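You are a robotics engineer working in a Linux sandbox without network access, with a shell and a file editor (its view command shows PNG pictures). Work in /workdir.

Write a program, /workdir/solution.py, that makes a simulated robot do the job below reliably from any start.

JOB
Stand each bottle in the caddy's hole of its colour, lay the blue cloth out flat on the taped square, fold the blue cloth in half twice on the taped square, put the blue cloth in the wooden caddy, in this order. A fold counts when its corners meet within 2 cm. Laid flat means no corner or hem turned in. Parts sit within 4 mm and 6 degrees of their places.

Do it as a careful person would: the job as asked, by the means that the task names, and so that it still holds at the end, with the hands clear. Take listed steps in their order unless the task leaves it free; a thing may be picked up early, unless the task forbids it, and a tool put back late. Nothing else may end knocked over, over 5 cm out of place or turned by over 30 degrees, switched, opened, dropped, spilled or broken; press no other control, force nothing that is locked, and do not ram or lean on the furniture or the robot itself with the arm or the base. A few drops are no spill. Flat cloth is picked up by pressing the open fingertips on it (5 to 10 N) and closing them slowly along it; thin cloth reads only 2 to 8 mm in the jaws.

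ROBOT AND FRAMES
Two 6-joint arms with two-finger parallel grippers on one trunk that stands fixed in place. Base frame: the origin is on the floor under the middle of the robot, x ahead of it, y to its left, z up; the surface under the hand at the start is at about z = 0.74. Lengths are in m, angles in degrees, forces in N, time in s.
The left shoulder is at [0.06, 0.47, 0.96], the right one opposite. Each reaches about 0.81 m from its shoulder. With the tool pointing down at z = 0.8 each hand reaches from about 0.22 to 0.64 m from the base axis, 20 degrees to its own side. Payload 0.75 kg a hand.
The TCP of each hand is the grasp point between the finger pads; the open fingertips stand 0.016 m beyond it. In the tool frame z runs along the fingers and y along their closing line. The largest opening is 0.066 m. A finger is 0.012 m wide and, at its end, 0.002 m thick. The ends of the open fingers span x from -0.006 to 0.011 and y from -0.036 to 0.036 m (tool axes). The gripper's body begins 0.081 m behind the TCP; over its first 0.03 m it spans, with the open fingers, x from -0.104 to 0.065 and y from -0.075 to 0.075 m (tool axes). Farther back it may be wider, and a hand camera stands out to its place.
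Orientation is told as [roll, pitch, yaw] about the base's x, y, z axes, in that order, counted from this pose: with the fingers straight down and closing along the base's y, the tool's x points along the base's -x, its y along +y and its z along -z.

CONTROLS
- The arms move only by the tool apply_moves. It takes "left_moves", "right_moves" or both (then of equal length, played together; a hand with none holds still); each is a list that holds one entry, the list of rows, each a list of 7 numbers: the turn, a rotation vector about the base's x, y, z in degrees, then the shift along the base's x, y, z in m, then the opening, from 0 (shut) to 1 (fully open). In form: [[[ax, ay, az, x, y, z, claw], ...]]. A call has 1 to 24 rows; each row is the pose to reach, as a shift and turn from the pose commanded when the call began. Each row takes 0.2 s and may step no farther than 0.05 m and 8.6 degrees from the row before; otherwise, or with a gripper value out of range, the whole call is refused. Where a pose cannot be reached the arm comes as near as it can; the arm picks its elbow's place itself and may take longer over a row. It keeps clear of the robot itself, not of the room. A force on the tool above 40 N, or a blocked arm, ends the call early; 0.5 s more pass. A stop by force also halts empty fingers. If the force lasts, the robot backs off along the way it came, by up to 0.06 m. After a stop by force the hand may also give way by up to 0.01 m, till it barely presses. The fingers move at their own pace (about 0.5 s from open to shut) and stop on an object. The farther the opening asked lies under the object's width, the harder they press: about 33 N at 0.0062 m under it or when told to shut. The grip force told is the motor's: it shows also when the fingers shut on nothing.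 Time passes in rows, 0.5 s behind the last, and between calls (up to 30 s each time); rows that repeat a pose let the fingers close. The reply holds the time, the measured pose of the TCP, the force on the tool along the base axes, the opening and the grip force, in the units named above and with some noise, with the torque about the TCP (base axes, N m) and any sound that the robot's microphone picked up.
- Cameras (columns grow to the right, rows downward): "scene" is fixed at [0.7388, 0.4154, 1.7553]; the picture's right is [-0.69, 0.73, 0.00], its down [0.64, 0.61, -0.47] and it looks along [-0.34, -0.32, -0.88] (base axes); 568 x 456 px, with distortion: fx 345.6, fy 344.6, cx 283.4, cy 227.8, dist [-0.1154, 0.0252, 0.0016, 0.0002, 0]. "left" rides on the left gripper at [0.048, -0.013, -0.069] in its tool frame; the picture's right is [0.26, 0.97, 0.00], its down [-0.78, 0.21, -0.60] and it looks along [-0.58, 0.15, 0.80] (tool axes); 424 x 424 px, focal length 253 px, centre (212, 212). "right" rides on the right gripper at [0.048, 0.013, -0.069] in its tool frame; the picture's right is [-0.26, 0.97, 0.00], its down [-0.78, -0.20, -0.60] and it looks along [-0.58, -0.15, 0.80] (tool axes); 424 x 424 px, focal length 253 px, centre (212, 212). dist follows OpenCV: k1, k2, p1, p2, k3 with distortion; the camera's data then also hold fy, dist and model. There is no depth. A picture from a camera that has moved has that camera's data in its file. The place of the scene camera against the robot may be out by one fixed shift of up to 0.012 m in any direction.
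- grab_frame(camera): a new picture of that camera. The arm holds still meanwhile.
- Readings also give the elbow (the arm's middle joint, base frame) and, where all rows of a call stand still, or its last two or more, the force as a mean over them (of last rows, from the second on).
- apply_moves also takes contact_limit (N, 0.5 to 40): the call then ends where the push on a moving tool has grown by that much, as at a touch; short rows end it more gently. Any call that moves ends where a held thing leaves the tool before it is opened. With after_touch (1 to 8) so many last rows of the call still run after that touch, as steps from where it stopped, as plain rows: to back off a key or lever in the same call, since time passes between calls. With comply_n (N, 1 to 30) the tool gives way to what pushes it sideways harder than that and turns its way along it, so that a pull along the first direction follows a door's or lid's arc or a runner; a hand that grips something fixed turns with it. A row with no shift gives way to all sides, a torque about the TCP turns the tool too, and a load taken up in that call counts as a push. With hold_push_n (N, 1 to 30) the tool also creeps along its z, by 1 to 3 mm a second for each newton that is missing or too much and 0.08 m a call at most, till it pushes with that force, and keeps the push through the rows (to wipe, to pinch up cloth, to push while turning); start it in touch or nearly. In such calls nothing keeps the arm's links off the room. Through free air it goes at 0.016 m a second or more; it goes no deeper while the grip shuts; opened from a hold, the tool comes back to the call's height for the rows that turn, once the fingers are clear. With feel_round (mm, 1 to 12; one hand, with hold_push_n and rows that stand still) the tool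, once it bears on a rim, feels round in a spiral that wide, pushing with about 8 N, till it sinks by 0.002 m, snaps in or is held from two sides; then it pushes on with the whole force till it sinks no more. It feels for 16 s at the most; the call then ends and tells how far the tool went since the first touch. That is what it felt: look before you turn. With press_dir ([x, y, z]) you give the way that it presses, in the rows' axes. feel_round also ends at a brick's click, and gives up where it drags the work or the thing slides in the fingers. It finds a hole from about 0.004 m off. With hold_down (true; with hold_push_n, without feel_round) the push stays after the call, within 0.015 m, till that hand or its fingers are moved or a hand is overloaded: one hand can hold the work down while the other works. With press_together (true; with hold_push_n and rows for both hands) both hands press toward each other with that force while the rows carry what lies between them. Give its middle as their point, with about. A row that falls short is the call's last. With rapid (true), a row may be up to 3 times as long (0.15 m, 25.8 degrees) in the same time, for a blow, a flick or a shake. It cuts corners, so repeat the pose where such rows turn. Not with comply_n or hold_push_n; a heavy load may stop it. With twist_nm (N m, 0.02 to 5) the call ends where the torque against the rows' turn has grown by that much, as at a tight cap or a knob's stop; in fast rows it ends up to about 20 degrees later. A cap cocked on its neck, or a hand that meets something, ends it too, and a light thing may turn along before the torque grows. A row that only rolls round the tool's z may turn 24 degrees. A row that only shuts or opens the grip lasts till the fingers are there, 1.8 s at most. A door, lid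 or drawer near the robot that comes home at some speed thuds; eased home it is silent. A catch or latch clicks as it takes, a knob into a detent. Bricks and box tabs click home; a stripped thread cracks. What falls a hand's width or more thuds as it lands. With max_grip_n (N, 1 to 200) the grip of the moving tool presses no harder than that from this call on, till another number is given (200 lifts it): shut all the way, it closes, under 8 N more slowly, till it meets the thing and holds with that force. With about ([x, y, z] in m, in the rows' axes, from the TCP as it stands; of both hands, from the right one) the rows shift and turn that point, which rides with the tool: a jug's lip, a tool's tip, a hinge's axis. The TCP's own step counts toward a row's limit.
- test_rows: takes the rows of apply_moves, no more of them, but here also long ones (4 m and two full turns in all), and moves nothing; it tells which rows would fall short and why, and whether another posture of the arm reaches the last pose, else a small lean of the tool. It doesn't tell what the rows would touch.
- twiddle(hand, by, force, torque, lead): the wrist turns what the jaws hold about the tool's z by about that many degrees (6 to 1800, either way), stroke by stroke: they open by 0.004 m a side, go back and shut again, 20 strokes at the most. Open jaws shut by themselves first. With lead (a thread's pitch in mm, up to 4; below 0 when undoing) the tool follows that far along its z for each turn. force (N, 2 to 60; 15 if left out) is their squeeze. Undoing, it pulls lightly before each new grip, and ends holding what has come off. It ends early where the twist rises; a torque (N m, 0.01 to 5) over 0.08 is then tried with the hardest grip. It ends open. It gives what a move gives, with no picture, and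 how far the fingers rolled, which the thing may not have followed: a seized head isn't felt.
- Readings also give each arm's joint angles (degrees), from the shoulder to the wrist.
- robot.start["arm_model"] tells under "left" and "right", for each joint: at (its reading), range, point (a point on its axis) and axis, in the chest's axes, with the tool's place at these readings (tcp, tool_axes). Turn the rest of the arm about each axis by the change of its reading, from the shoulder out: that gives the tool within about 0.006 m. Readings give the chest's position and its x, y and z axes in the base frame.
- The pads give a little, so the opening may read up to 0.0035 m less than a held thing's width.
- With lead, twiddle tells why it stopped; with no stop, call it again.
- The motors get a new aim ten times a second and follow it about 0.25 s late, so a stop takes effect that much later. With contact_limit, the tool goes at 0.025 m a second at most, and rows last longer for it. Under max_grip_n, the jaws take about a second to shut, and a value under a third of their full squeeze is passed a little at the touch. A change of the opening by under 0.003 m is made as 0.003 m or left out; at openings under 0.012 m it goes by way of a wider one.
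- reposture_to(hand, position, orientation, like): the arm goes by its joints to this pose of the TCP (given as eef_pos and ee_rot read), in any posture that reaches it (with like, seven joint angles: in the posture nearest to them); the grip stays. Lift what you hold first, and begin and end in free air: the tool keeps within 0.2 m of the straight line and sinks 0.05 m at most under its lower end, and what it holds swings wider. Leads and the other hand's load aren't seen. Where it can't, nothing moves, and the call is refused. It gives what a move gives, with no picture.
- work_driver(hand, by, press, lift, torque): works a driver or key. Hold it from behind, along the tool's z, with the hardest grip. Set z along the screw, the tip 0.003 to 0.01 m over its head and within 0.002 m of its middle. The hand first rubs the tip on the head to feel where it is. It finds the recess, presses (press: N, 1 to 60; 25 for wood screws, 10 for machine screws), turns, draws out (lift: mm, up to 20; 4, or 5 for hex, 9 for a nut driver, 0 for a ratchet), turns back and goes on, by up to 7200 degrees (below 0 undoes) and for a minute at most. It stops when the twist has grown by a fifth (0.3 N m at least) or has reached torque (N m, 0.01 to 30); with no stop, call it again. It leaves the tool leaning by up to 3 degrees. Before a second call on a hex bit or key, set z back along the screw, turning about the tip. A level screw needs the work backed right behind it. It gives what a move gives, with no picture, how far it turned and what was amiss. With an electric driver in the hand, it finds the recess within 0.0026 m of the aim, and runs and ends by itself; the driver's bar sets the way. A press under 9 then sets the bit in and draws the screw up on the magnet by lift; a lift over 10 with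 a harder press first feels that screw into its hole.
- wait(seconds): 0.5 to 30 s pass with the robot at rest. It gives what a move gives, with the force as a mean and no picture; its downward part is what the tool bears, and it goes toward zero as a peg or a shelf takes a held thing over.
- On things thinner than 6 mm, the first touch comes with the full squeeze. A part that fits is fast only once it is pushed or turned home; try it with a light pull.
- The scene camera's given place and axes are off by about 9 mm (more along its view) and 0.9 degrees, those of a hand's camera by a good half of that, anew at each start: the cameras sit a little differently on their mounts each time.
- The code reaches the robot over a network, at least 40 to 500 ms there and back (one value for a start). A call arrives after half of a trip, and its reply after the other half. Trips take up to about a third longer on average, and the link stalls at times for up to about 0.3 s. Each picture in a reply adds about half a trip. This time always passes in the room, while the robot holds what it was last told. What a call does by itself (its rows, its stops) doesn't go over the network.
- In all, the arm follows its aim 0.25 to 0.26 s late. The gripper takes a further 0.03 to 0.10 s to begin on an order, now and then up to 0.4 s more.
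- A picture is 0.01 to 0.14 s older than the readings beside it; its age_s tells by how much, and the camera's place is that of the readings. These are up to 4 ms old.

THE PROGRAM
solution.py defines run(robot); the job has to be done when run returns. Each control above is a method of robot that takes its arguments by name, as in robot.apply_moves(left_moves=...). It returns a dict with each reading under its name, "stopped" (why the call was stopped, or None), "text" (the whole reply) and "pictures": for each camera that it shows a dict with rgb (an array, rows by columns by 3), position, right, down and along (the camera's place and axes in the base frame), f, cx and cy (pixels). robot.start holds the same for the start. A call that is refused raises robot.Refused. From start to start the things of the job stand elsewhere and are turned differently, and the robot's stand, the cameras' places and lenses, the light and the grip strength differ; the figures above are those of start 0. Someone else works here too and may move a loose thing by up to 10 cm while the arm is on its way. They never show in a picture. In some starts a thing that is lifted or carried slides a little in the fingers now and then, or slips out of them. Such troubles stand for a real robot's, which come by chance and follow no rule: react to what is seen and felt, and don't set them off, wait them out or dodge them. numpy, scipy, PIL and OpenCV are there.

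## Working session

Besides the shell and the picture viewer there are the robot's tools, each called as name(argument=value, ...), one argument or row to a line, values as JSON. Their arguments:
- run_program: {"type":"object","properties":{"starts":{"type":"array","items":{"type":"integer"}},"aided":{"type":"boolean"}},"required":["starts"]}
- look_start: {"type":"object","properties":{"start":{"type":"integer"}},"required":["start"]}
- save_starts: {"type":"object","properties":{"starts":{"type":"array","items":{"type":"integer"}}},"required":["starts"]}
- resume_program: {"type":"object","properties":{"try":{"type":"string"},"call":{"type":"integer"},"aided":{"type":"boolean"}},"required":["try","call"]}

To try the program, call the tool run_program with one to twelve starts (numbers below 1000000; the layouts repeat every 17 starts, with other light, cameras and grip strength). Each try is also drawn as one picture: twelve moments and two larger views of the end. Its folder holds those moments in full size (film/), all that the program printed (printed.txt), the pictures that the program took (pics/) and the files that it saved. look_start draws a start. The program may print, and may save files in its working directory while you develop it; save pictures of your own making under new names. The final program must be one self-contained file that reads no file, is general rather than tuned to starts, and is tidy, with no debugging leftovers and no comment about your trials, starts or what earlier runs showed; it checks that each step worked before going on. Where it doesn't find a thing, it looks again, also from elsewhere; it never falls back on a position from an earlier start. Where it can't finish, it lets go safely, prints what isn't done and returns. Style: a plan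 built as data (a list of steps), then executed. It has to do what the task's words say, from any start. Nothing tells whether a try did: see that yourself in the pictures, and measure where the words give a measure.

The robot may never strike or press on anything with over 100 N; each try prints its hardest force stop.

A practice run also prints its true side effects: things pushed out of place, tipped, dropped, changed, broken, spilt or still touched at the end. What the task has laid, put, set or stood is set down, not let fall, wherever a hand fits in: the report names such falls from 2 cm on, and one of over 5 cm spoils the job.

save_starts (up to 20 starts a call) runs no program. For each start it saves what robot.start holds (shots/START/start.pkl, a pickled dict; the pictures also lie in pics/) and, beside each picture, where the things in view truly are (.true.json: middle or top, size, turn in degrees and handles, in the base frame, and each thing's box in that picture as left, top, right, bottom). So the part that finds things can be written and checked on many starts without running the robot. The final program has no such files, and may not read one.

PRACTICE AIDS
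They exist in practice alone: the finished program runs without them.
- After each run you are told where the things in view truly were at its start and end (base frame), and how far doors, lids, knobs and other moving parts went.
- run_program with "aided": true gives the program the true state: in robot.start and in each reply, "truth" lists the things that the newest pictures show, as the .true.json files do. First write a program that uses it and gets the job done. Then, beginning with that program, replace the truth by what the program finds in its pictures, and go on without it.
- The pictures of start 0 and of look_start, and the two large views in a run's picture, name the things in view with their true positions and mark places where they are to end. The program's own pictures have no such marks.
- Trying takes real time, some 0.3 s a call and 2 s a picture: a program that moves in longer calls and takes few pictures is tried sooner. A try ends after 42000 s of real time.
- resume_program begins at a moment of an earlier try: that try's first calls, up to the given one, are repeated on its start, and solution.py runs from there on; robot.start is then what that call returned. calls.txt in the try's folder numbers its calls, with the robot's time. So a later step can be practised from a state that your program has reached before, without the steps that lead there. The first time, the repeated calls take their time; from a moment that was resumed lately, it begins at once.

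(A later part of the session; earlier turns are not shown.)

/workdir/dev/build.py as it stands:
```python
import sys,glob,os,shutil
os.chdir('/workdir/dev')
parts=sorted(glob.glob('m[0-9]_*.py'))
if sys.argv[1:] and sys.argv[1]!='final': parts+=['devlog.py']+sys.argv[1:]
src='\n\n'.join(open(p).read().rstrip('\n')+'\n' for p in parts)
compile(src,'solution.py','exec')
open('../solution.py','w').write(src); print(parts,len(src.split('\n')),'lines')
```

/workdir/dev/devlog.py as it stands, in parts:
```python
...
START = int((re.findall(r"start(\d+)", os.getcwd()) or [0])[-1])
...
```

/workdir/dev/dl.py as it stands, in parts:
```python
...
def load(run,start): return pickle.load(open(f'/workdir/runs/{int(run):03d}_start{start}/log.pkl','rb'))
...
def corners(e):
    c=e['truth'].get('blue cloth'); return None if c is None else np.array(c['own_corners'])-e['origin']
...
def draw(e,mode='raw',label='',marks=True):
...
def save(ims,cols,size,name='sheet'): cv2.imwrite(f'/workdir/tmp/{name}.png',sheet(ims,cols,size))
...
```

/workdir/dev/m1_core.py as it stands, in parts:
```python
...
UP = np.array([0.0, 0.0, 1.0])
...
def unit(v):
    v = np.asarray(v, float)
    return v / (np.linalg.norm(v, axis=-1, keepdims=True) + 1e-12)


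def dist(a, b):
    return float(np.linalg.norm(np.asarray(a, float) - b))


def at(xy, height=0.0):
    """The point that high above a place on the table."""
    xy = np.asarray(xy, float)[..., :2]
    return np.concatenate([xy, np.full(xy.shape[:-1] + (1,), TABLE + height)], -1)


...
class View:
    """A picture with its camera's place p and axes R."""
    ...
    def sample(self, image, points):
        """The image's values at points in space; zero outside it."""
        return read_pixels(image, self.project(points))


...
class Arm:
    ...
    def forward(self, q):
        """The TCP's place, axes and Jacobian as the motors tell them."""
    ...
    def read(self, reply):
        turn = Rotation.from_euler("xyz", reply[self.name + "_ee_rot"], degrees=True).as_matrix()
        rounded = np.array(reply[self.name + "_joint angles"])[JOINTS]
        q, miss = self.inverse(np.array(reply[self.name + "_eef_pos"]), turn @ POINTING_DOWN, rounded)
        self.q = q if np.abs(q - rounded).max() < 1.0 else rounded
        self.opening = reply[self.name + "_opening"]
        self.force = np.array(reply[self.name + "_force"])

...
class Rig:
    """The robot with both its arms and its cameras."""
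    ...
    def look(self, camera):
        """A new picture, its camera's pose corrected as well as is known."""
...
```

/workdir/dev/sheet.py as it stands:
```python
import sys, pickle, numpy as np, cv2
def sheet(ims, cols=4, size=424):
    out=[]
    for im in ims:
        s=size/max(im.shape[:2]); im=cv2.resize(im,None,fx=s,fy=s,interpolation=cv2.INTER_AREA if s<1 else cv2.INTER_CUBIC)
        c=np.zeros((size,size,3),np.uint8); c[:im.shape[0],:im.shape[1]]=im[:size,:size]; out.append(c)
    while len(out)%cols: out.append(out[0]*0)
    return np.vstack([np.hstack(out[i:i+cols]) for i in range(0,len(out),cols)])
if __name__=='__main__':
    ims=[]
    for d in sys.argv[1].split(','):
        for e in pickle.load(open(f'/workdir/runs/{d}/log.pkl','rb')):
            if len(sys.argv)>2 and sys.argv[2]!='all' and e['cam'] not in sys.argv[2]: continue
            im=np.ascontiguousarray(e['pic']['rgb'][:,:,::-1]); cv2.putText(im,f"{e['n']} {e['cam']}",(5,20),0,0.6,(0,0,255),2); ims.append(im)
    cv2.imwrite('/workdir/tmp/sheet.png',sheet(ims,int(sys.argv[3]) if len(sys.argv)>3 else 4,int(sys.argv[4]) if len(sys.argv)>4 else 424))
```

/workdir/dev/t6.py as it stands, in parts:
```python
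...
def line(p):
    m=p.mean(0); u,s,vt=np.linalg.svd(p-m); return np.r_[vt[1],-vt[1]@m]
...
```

View /workdir/tmp/sheet.png

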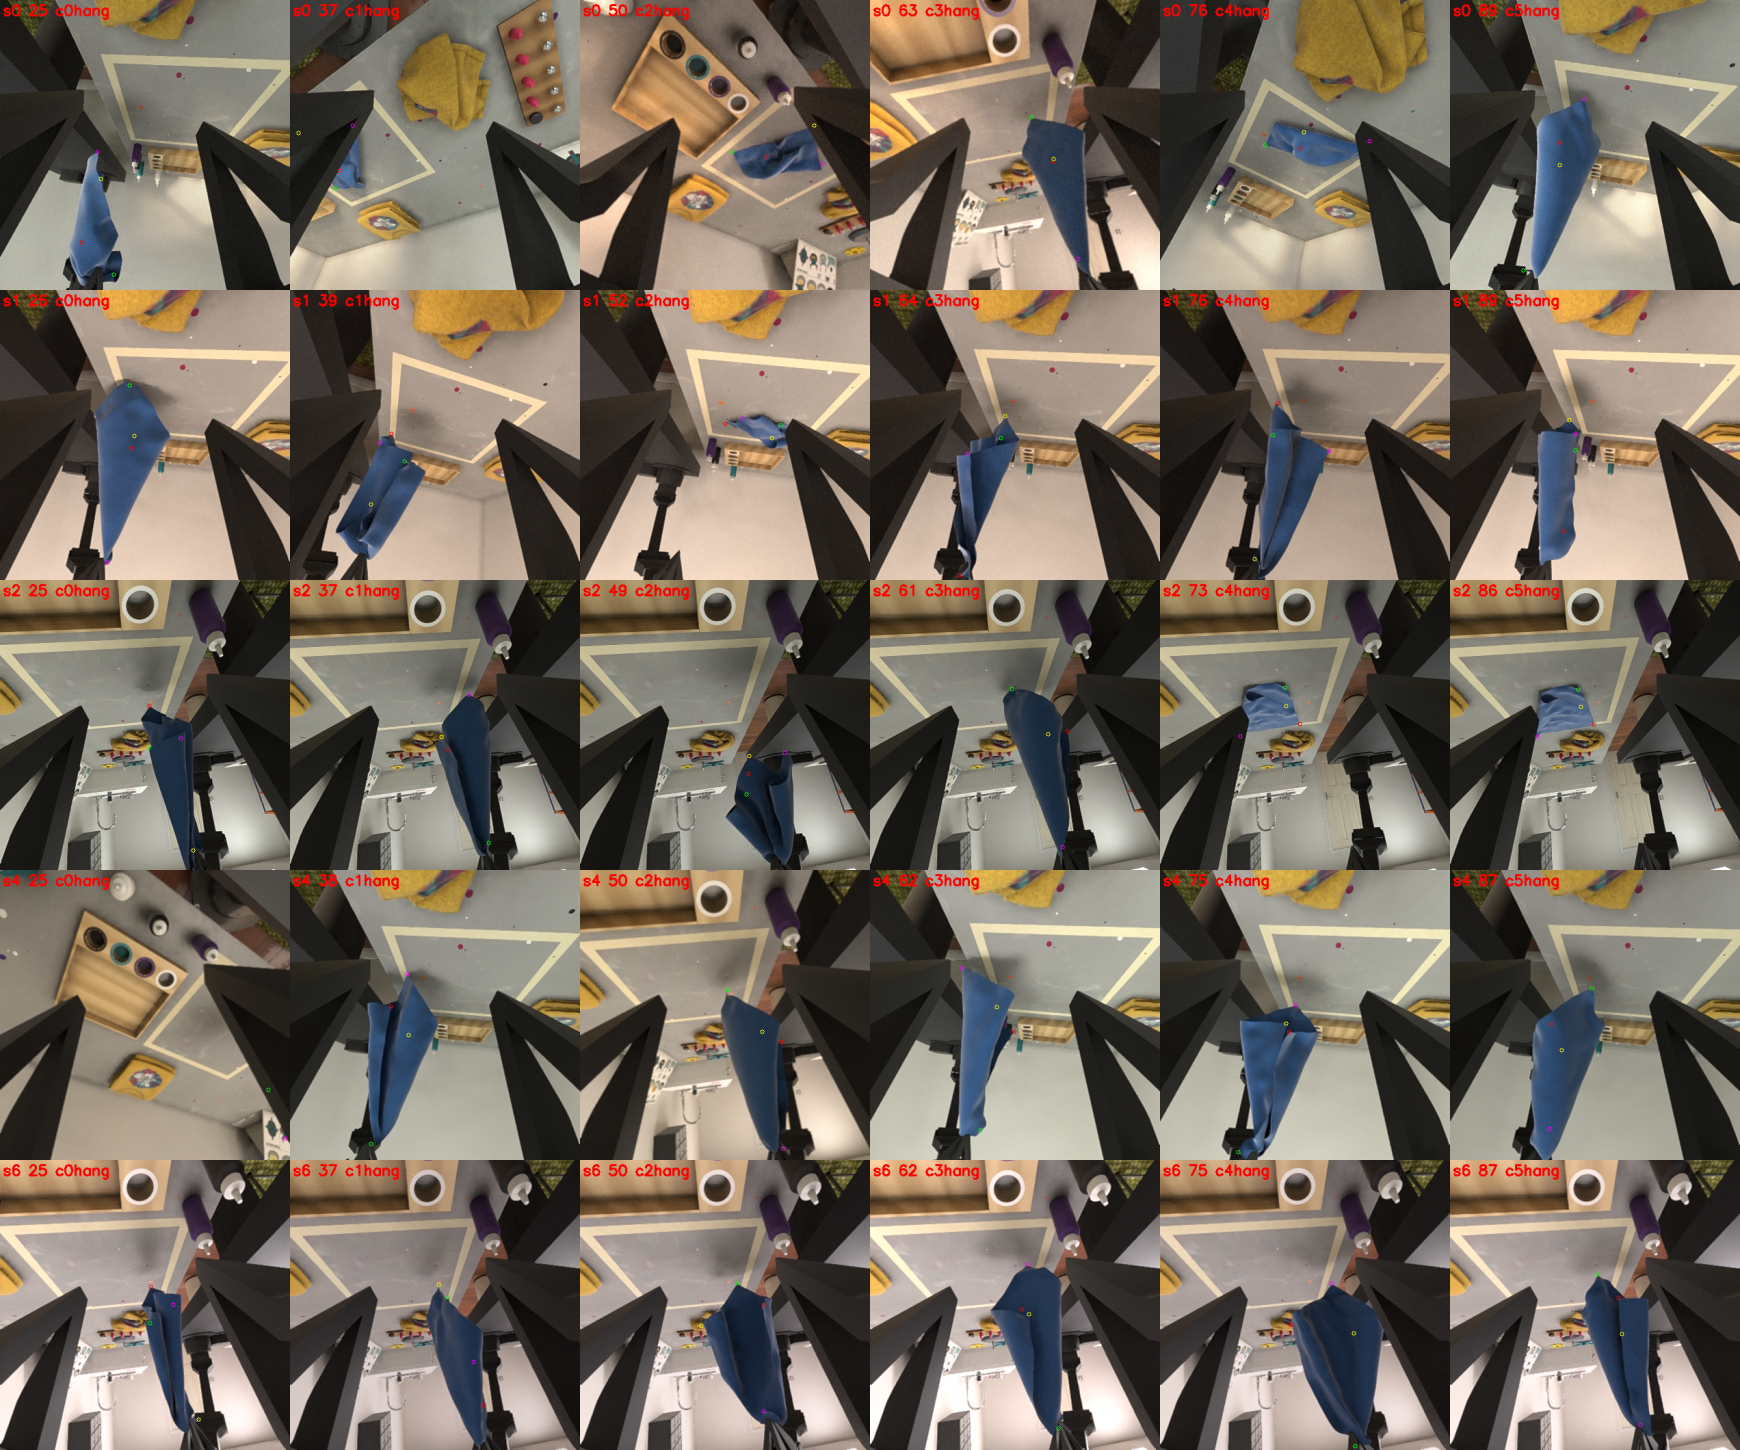

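```bash
cd /workdir/dev; python3 - <<'EOF'
from dl import *
ims=[]
for s,c in [(0,1),(0,2),(0,4),(1,2),(2,4),(2,5),(2,3),(6,3),(1,4)]:
    L=load(6,s)
    for t in ('down','up'):
        e=[e for e in L if e['tag']==f'c{c}{t}'][0]; im=draw(e,'raw',f's{s}'); ims.append(im[:300,62:362])
save(ims,6,290)
for s in range(7):
    D=[]
    for e in load(6,s):
        c=corners(e); D.append([dist(c[i],c[j]) for i,j in ((0,1),(1,2),(2,3),(3,0),(0,2),(1,3))])
    print(s,np.max(D,0).round(3))
EOF
cd ..; for x in 0:43 0:33 0:72 1:48 2:69; do :; done; grep -B3 "opening 0.0$" runs/006_start{0,1,2}/out.txt | grep -E "pressed|shut" | cut -c16-170
```

```text
0 [0.235 0.251 0.209 0.193 0.163 0.338]
1 [0.24  0.241 0.266 0.232 0.321 0.354]
2 [0.266 0.221 0.233 0.228 0.315 0.332]
3 [0.247 0.234 0.244 0.238 0.317 0.34 ]
4 [0.262 0.247 0.239 0.22  0.171 0.355]
5 [0.237 0.241 0.208 0.233 0.35  0.257]
6 [0.265 0.221 0.263 0.242 0.316 0.342]
/out.txt-[31 t=50.3] pressed right p [-0.106  -0.0073  0.7426] miss mm [ 0.1 -1.3  0.6] deg 0.6 F [ 3.2  1.5 13.5] op 0.0636
/out.txt-[33 t=52.3] shut right p [-0.107  -0.0047  0.7433] miss mm [-2.4  1.   0.5] deg 0.5 F [ 1.9  3.6 12.6] op 0.0
/out.txt-[44 t=71.6] pressed left p [-0.105   0.0758  0.7604] miss mm [-37.3  16.8  18.4] deg 19.1 F [ 1.5 -2.1  3.5] op 0.0658
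/out.txt-[46 t=73.5] shut left p [-0.1067  0.0783  0.7565] miss mm [-38.9  19.3  14.5] deg 19.5 F [-4.4  7.6  1.8] op 0.0
/out.txt-[46 t=90.4] pressed right p [-0.0768 -0.0638  0.7414] miss mm [ 2.2 -9.  -0.6] deg 13.4 F [1.2 1.1 9.8] op 0.0429
/out.txt-[48 t=93.3] shut right p [-0.0776 -0.0634  0.7417] miss mm [ 0.9 -8.8 -0.8] deg 13.3 F [-2.7 -1.8  9.8] op 0.0
/out.txt-[67 t=118.0] pressed left p [-0.0784  0.1754  0.7422] miss mm [-2.4  4.1  0.2] deg 1.1 F [-0.7 -0.3  1.5] op 0.0543
/out.txt-[69 t=119.9] shut left p [-0.0781  0.1758  0.7407] miss mm [-3.2  5.4 -0.7] deg 1.3 F [ 0.9 -0.3  2.9] op 0.0
/out.txt-[79 t=140.7] pressed left p [-0.0803  0.1782  0.741 ] miss mm [-3.4  5.8 -1. ] deg 1.0 F [-0.5 -0.1  2.1] op 0.0537
/out.txt-[81 t=142.6] shut left p [-0.0808  0.1782  0.7402] miss mm [-4.1  5.8 -1.7] deg 1.1 F [-0.1  0.4  3.3] op 0.0
```

View /workdir/tmp/sheet.png

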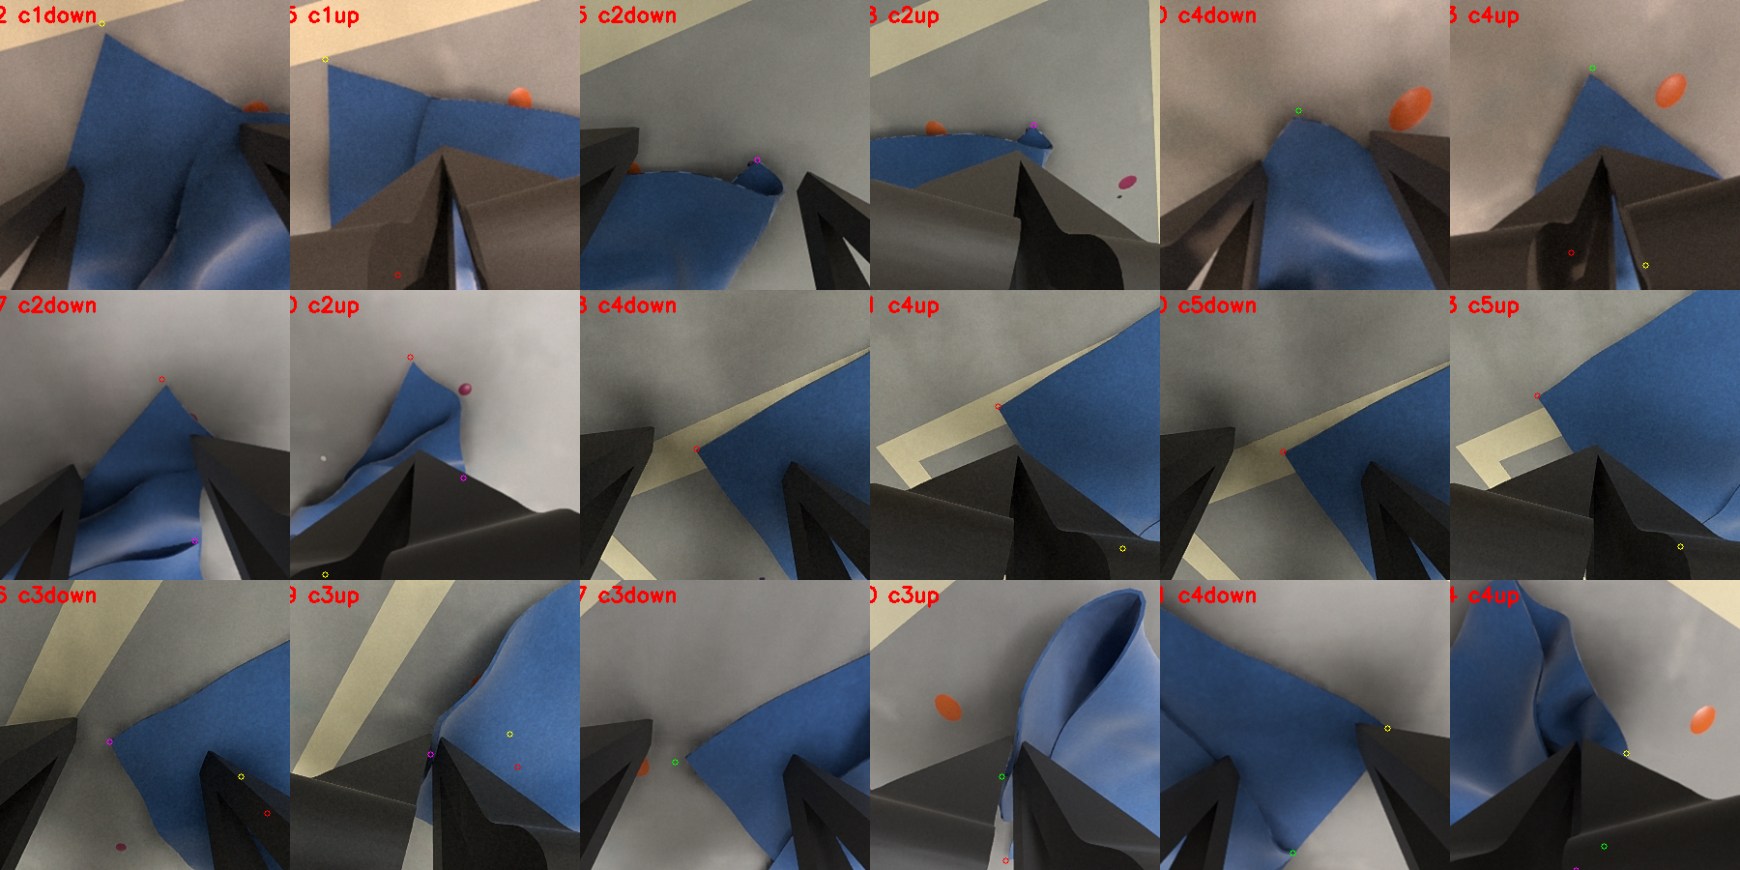

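```bash
cd /workdir/dev
python3 - <<'EOF'
from dl import *
for st in (0,7):
    s=pickle.load(open(f'/workdir/shots/{st}/start.pkl','rb'))
    class F: start=s
    rig=Rig(F)
    for a in rig.arms.values():
        print(a.zero); print(a.pivots); print(a.axes)
        p,R,J=a.forward(np.zeros(6)); print('zero pose',p,R.round(3).tolist(), J[3:].T.round(3).tolist())
        for q in ([0,0,90,0,0,0],[0,0,0,0,90,0]): print(a.forward(np.array(q,float))[0])
        break
EOF
```

```text
[53.77 25.77 68.14 -0.03 86.84 53.65]
[[0.0604 0.4699 0.9122]
 [0.0604 0.4699 0.9602]
 [0.1691 0.3213 1.2045]
 [0.287  0.1604 1.1909]
 [0.3459 0.0799 1.184 ]
 [0.3451 0.081  1.0793]]
[[ 0.      0.     -1.    ]
 [ 0.8069  0.5907  0.    ]
 [ 0.8069  0.5907  0.    ]
 [-0.5894  0.805   0.0681]
 [ 0.8069  0.5907  0.0006]
 [ 0.0072 -0.0108  0.9999]]
zero pose [0.1199 0.4699 1.7599] [[1.0, 0.001, -0.001], [-0.001, 1.0, -0.0], [0.001, 0.0, 1.0]] [[0.0, 0.0, -1.0], [0.0, 1.0, 0.0], [0.0, 1.0, -0.0], [0.0, -0.0, -1.0], [0.0, 1.0, 0.0], [0.0, 0.0, -1.0]]
[0.6197 0.4697 1.2603]
[0.3197 0.4698 1.5603]
[60.66 18.63 63.86 -0.03 98.4  60.54]
[[0.06   0.47   0.9119]
 [0.06   0.47   0.9599]
 [0.1345 0.3372 1.2251]
 [0.2317 0.1643 1.2513]
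 [0.2802 0.0779 1.2644]
 [0.2794 0.0793 1.1596]]
[[ 0.      0.     -1.    ]
 [ 0.8719  0.4897  0.    ]
 [ 0.8719  0.4897  0.    ]
 [-0.4854  0.8645 -0.1307]
 [ 0.8719  0.4897  0.0006]
 [ 0.0071 -0.0138  0.9999]]
zero pose [0.1193 0.4699 1.7597] [[1.0, 0.001, -0.001], [-0.001, 1.0, -0.0], [0.001, 0.0, 1.0]] [[0.0, 0.0, -1.0], [0.0, 1.0, 0.0], [0.0, 1.0, -0.0], [-0.0, 0.0, -1.0], [0.0, 1.0, 0.0], [0.0, 0.0, -1.0]]
[0.6194 0.4697 1.26  ]
[0.3193 0.4698 1.56  ]
```

```bash
cd /workdir/dev; python3 - <<'EOF'
import pickle,cv2,numpy as np
from sheet import sheet
ims=[]
for s,ks in [(0,(0,1,5,6)),(3,(0,2,5,8)),(8,(0,3,6,8))]:
    L=[e for e in pickle.load(open(f'../runs/004_start{s}/log.pkl','rb')) if e['cam']=='right']
    for k in ks: ims.append(np.ascontiguousarray(L[k]['pic']['rgb'][:,:,::-1]))
cv2.imwrite('../tmp/a.png',sheet(ims,4,424))
EOF
```

```text
(no output)
```

View /workdir/tmp/a.png

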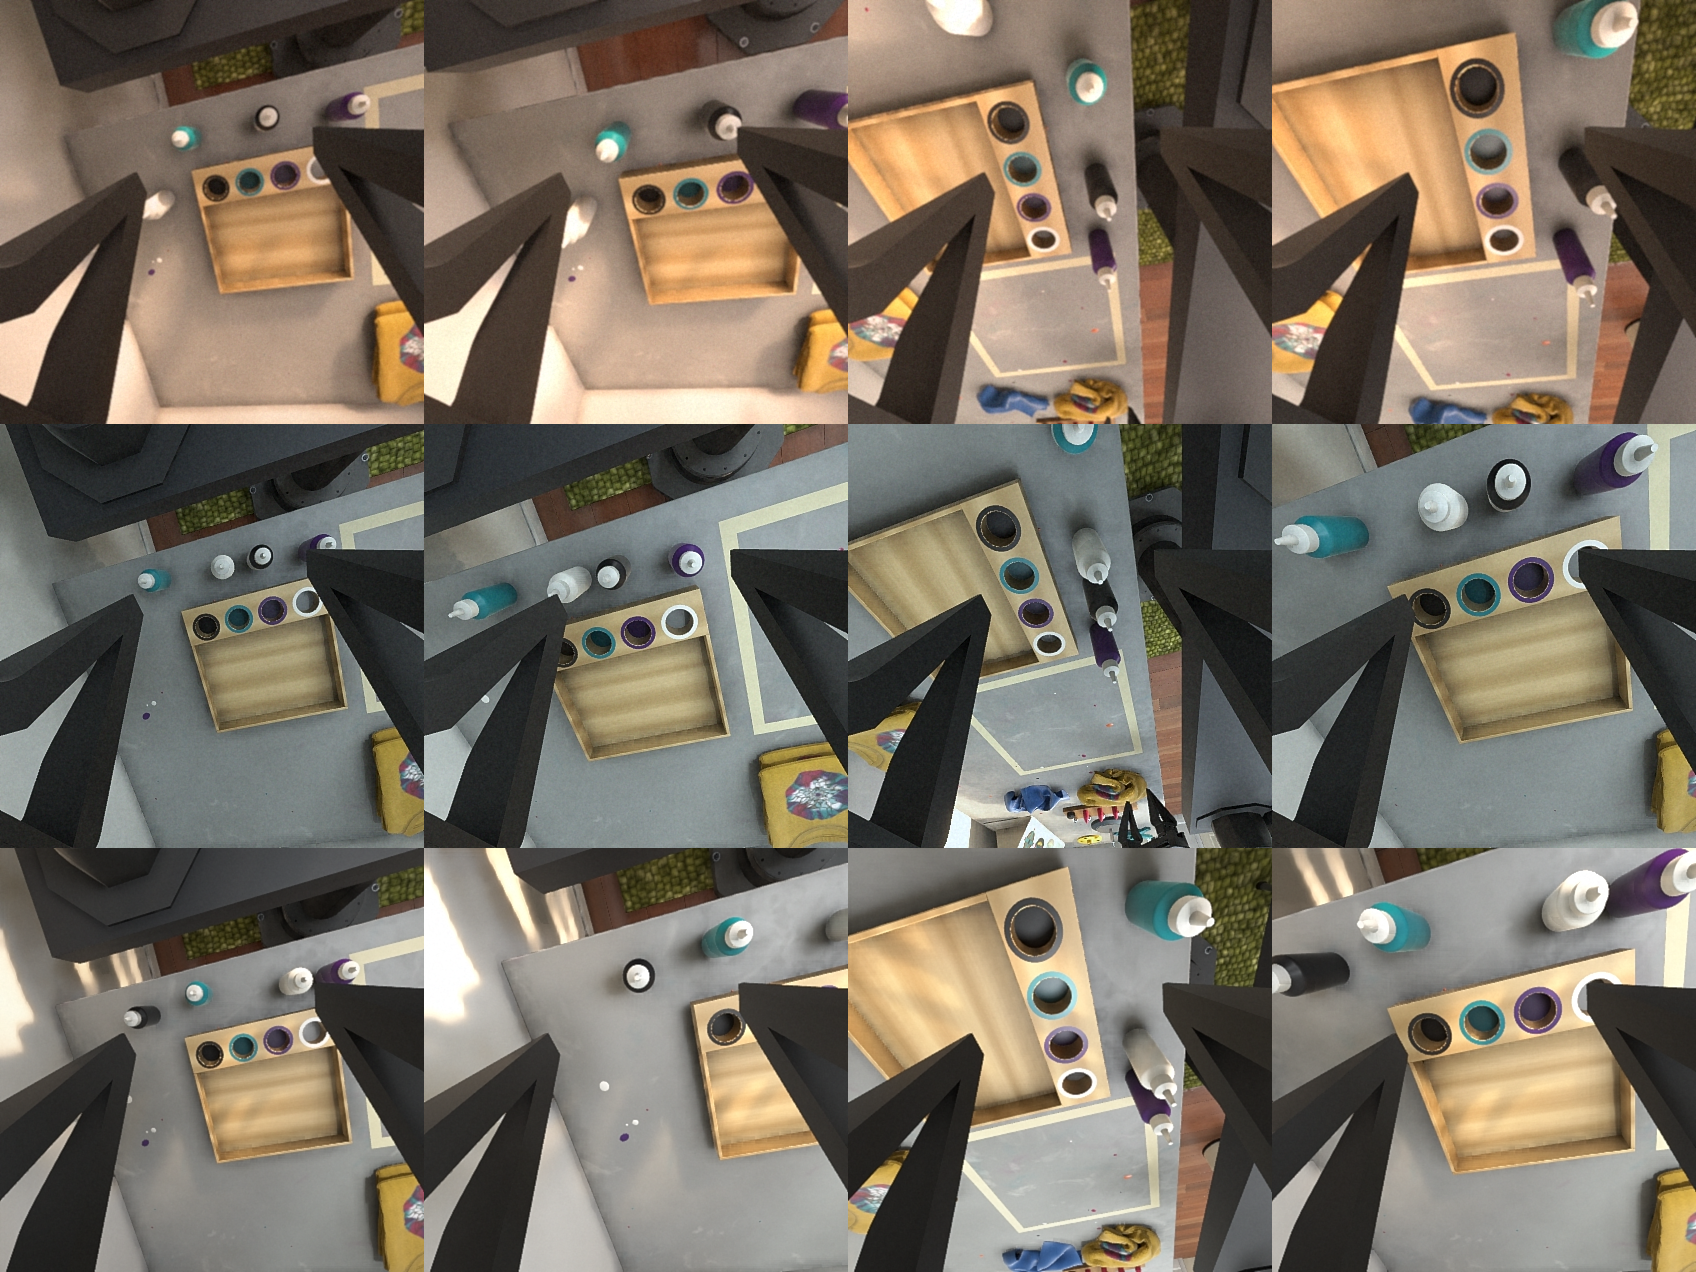

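```bash
cd /workdir/dev; cat > t11.py <<'EOF'
from dl import *
class Fake:
    def __init__(s,start): s.start=start
    def grab_frame(s,camera): return {'pictures':{camera:s.pic}}
out={}
for st in [0,1,2,3,4,5,6,7,8,9,11,16]:
    d=pickle.load(open(f'../runs/004_start{st}/calls.pkl','rb')); L=pickle.load(open(f'../runs/004_start{st}/log.pkl','rb'))
    f=Fake(d['start']); rig=Rig(f)
    order=[e for e in L if e['cam']=='right' and e['n']>=34][:4]+[e for e in L if e['cam']=='right' and e['n']<34]
    vs=[]
    for e in order:
        f.pic=e['pic']
        for a in rig.arms.values(): a.read(e['state'])
        v=rig.look('right')
        if e['n']<34: vs.append(dict(v.__dict__))
    import json
    t=json.load(open(f'../shots/{st}/pics/000_scene.true.json')); t=t if isinstance(t,list) else t['things']
    t=t+[x for e in L for x in (e['truth'] or [])]
    o=np.array([0.482 if st==11 else 0.432,0])
    B={x['name'].split()[0]:np.array(x['centre'][:2])-o for x in t if 'bottle' in x['name']}
    for v in vs: v.pop('log')
    out[st]=dict(views=vs,bottles=B)
pickle.dump(out,open('../tmp/bottle_views.pkl','wb'))
EOF
python3 t11.py; cat > t12.py <<'EOF'
from dl import *
D=pickle.load(open('../tmp/bottle_views.pkl','rb'))
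def V(d):
    v=View.__new__(View); v.__dict__.update(d); v.log=np.log(cv2.GaussianBlur(v.rgb.astype(np.float32),(0,0),0.7)+4); return v
EOF
python3 - <<'EOF'
from t12 import *
rows=[]
for st,k in ((3,8),(8,6)):
    v=V(D[st]['views'][k]); P=at(np.stack(np.meshgrid(np.arange(-0.03,-0.12,-0.0002),np.arange(-0.22,-0.48,-0.0002),indexing='ij'),-1),0.032)
    im=np.ascontiguousarray(v.sample(v.rgb,P)[...,::-1])
    for i in range(0,1300,50): cv2.line(im,(i,0),(i,10),(0,0,255),1)
    for i in range(0,450,50): cv2.line(im,(0,i),(10,i),(0,0,255),1)
    rows.append(im[:,:1300])
ims=[]
for st,k,c in ((3,8,'teal'),(8,6,'violet'),(3,5,'violet'),(0,6,'black'),(8,8,'black')):
    v=V(D[st]['views'][k]); b=D[st]['bottles'][c]; w=unit(b-v.p[:2]); n=np.array([-w[1],w[0],0])
    P=at(b)+np.arange(0.125,-0.025,-0.00025)[:,None,None]*UP+np.arange(-0.0325,0.0325,0.00025)[None,:,None]*n
    im=np.ascontiguousarray(v.sample(v.rgb,P)[...,::-1])[:600,:260]
    for i in range(20,600,40): cv2.line(im,(0,i),(10,i),(0,0,255),1)
    cv2.line(im,(0,500),(260,500),(0,0,255),1); ims.append(im); print(np.degrees(np.arctan2(v.p[2]-0.8,dist(b,v.p[:2]))))
cv2.imwrite('../tmp/a.png',np.vstack([r[:450] for r in rows]+[np.hstack(ims)]))
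EOF
```

```text
56.21908629457623
38.014352125097375
45.131303473702566
54.42115291771579
50.47024023123062
```

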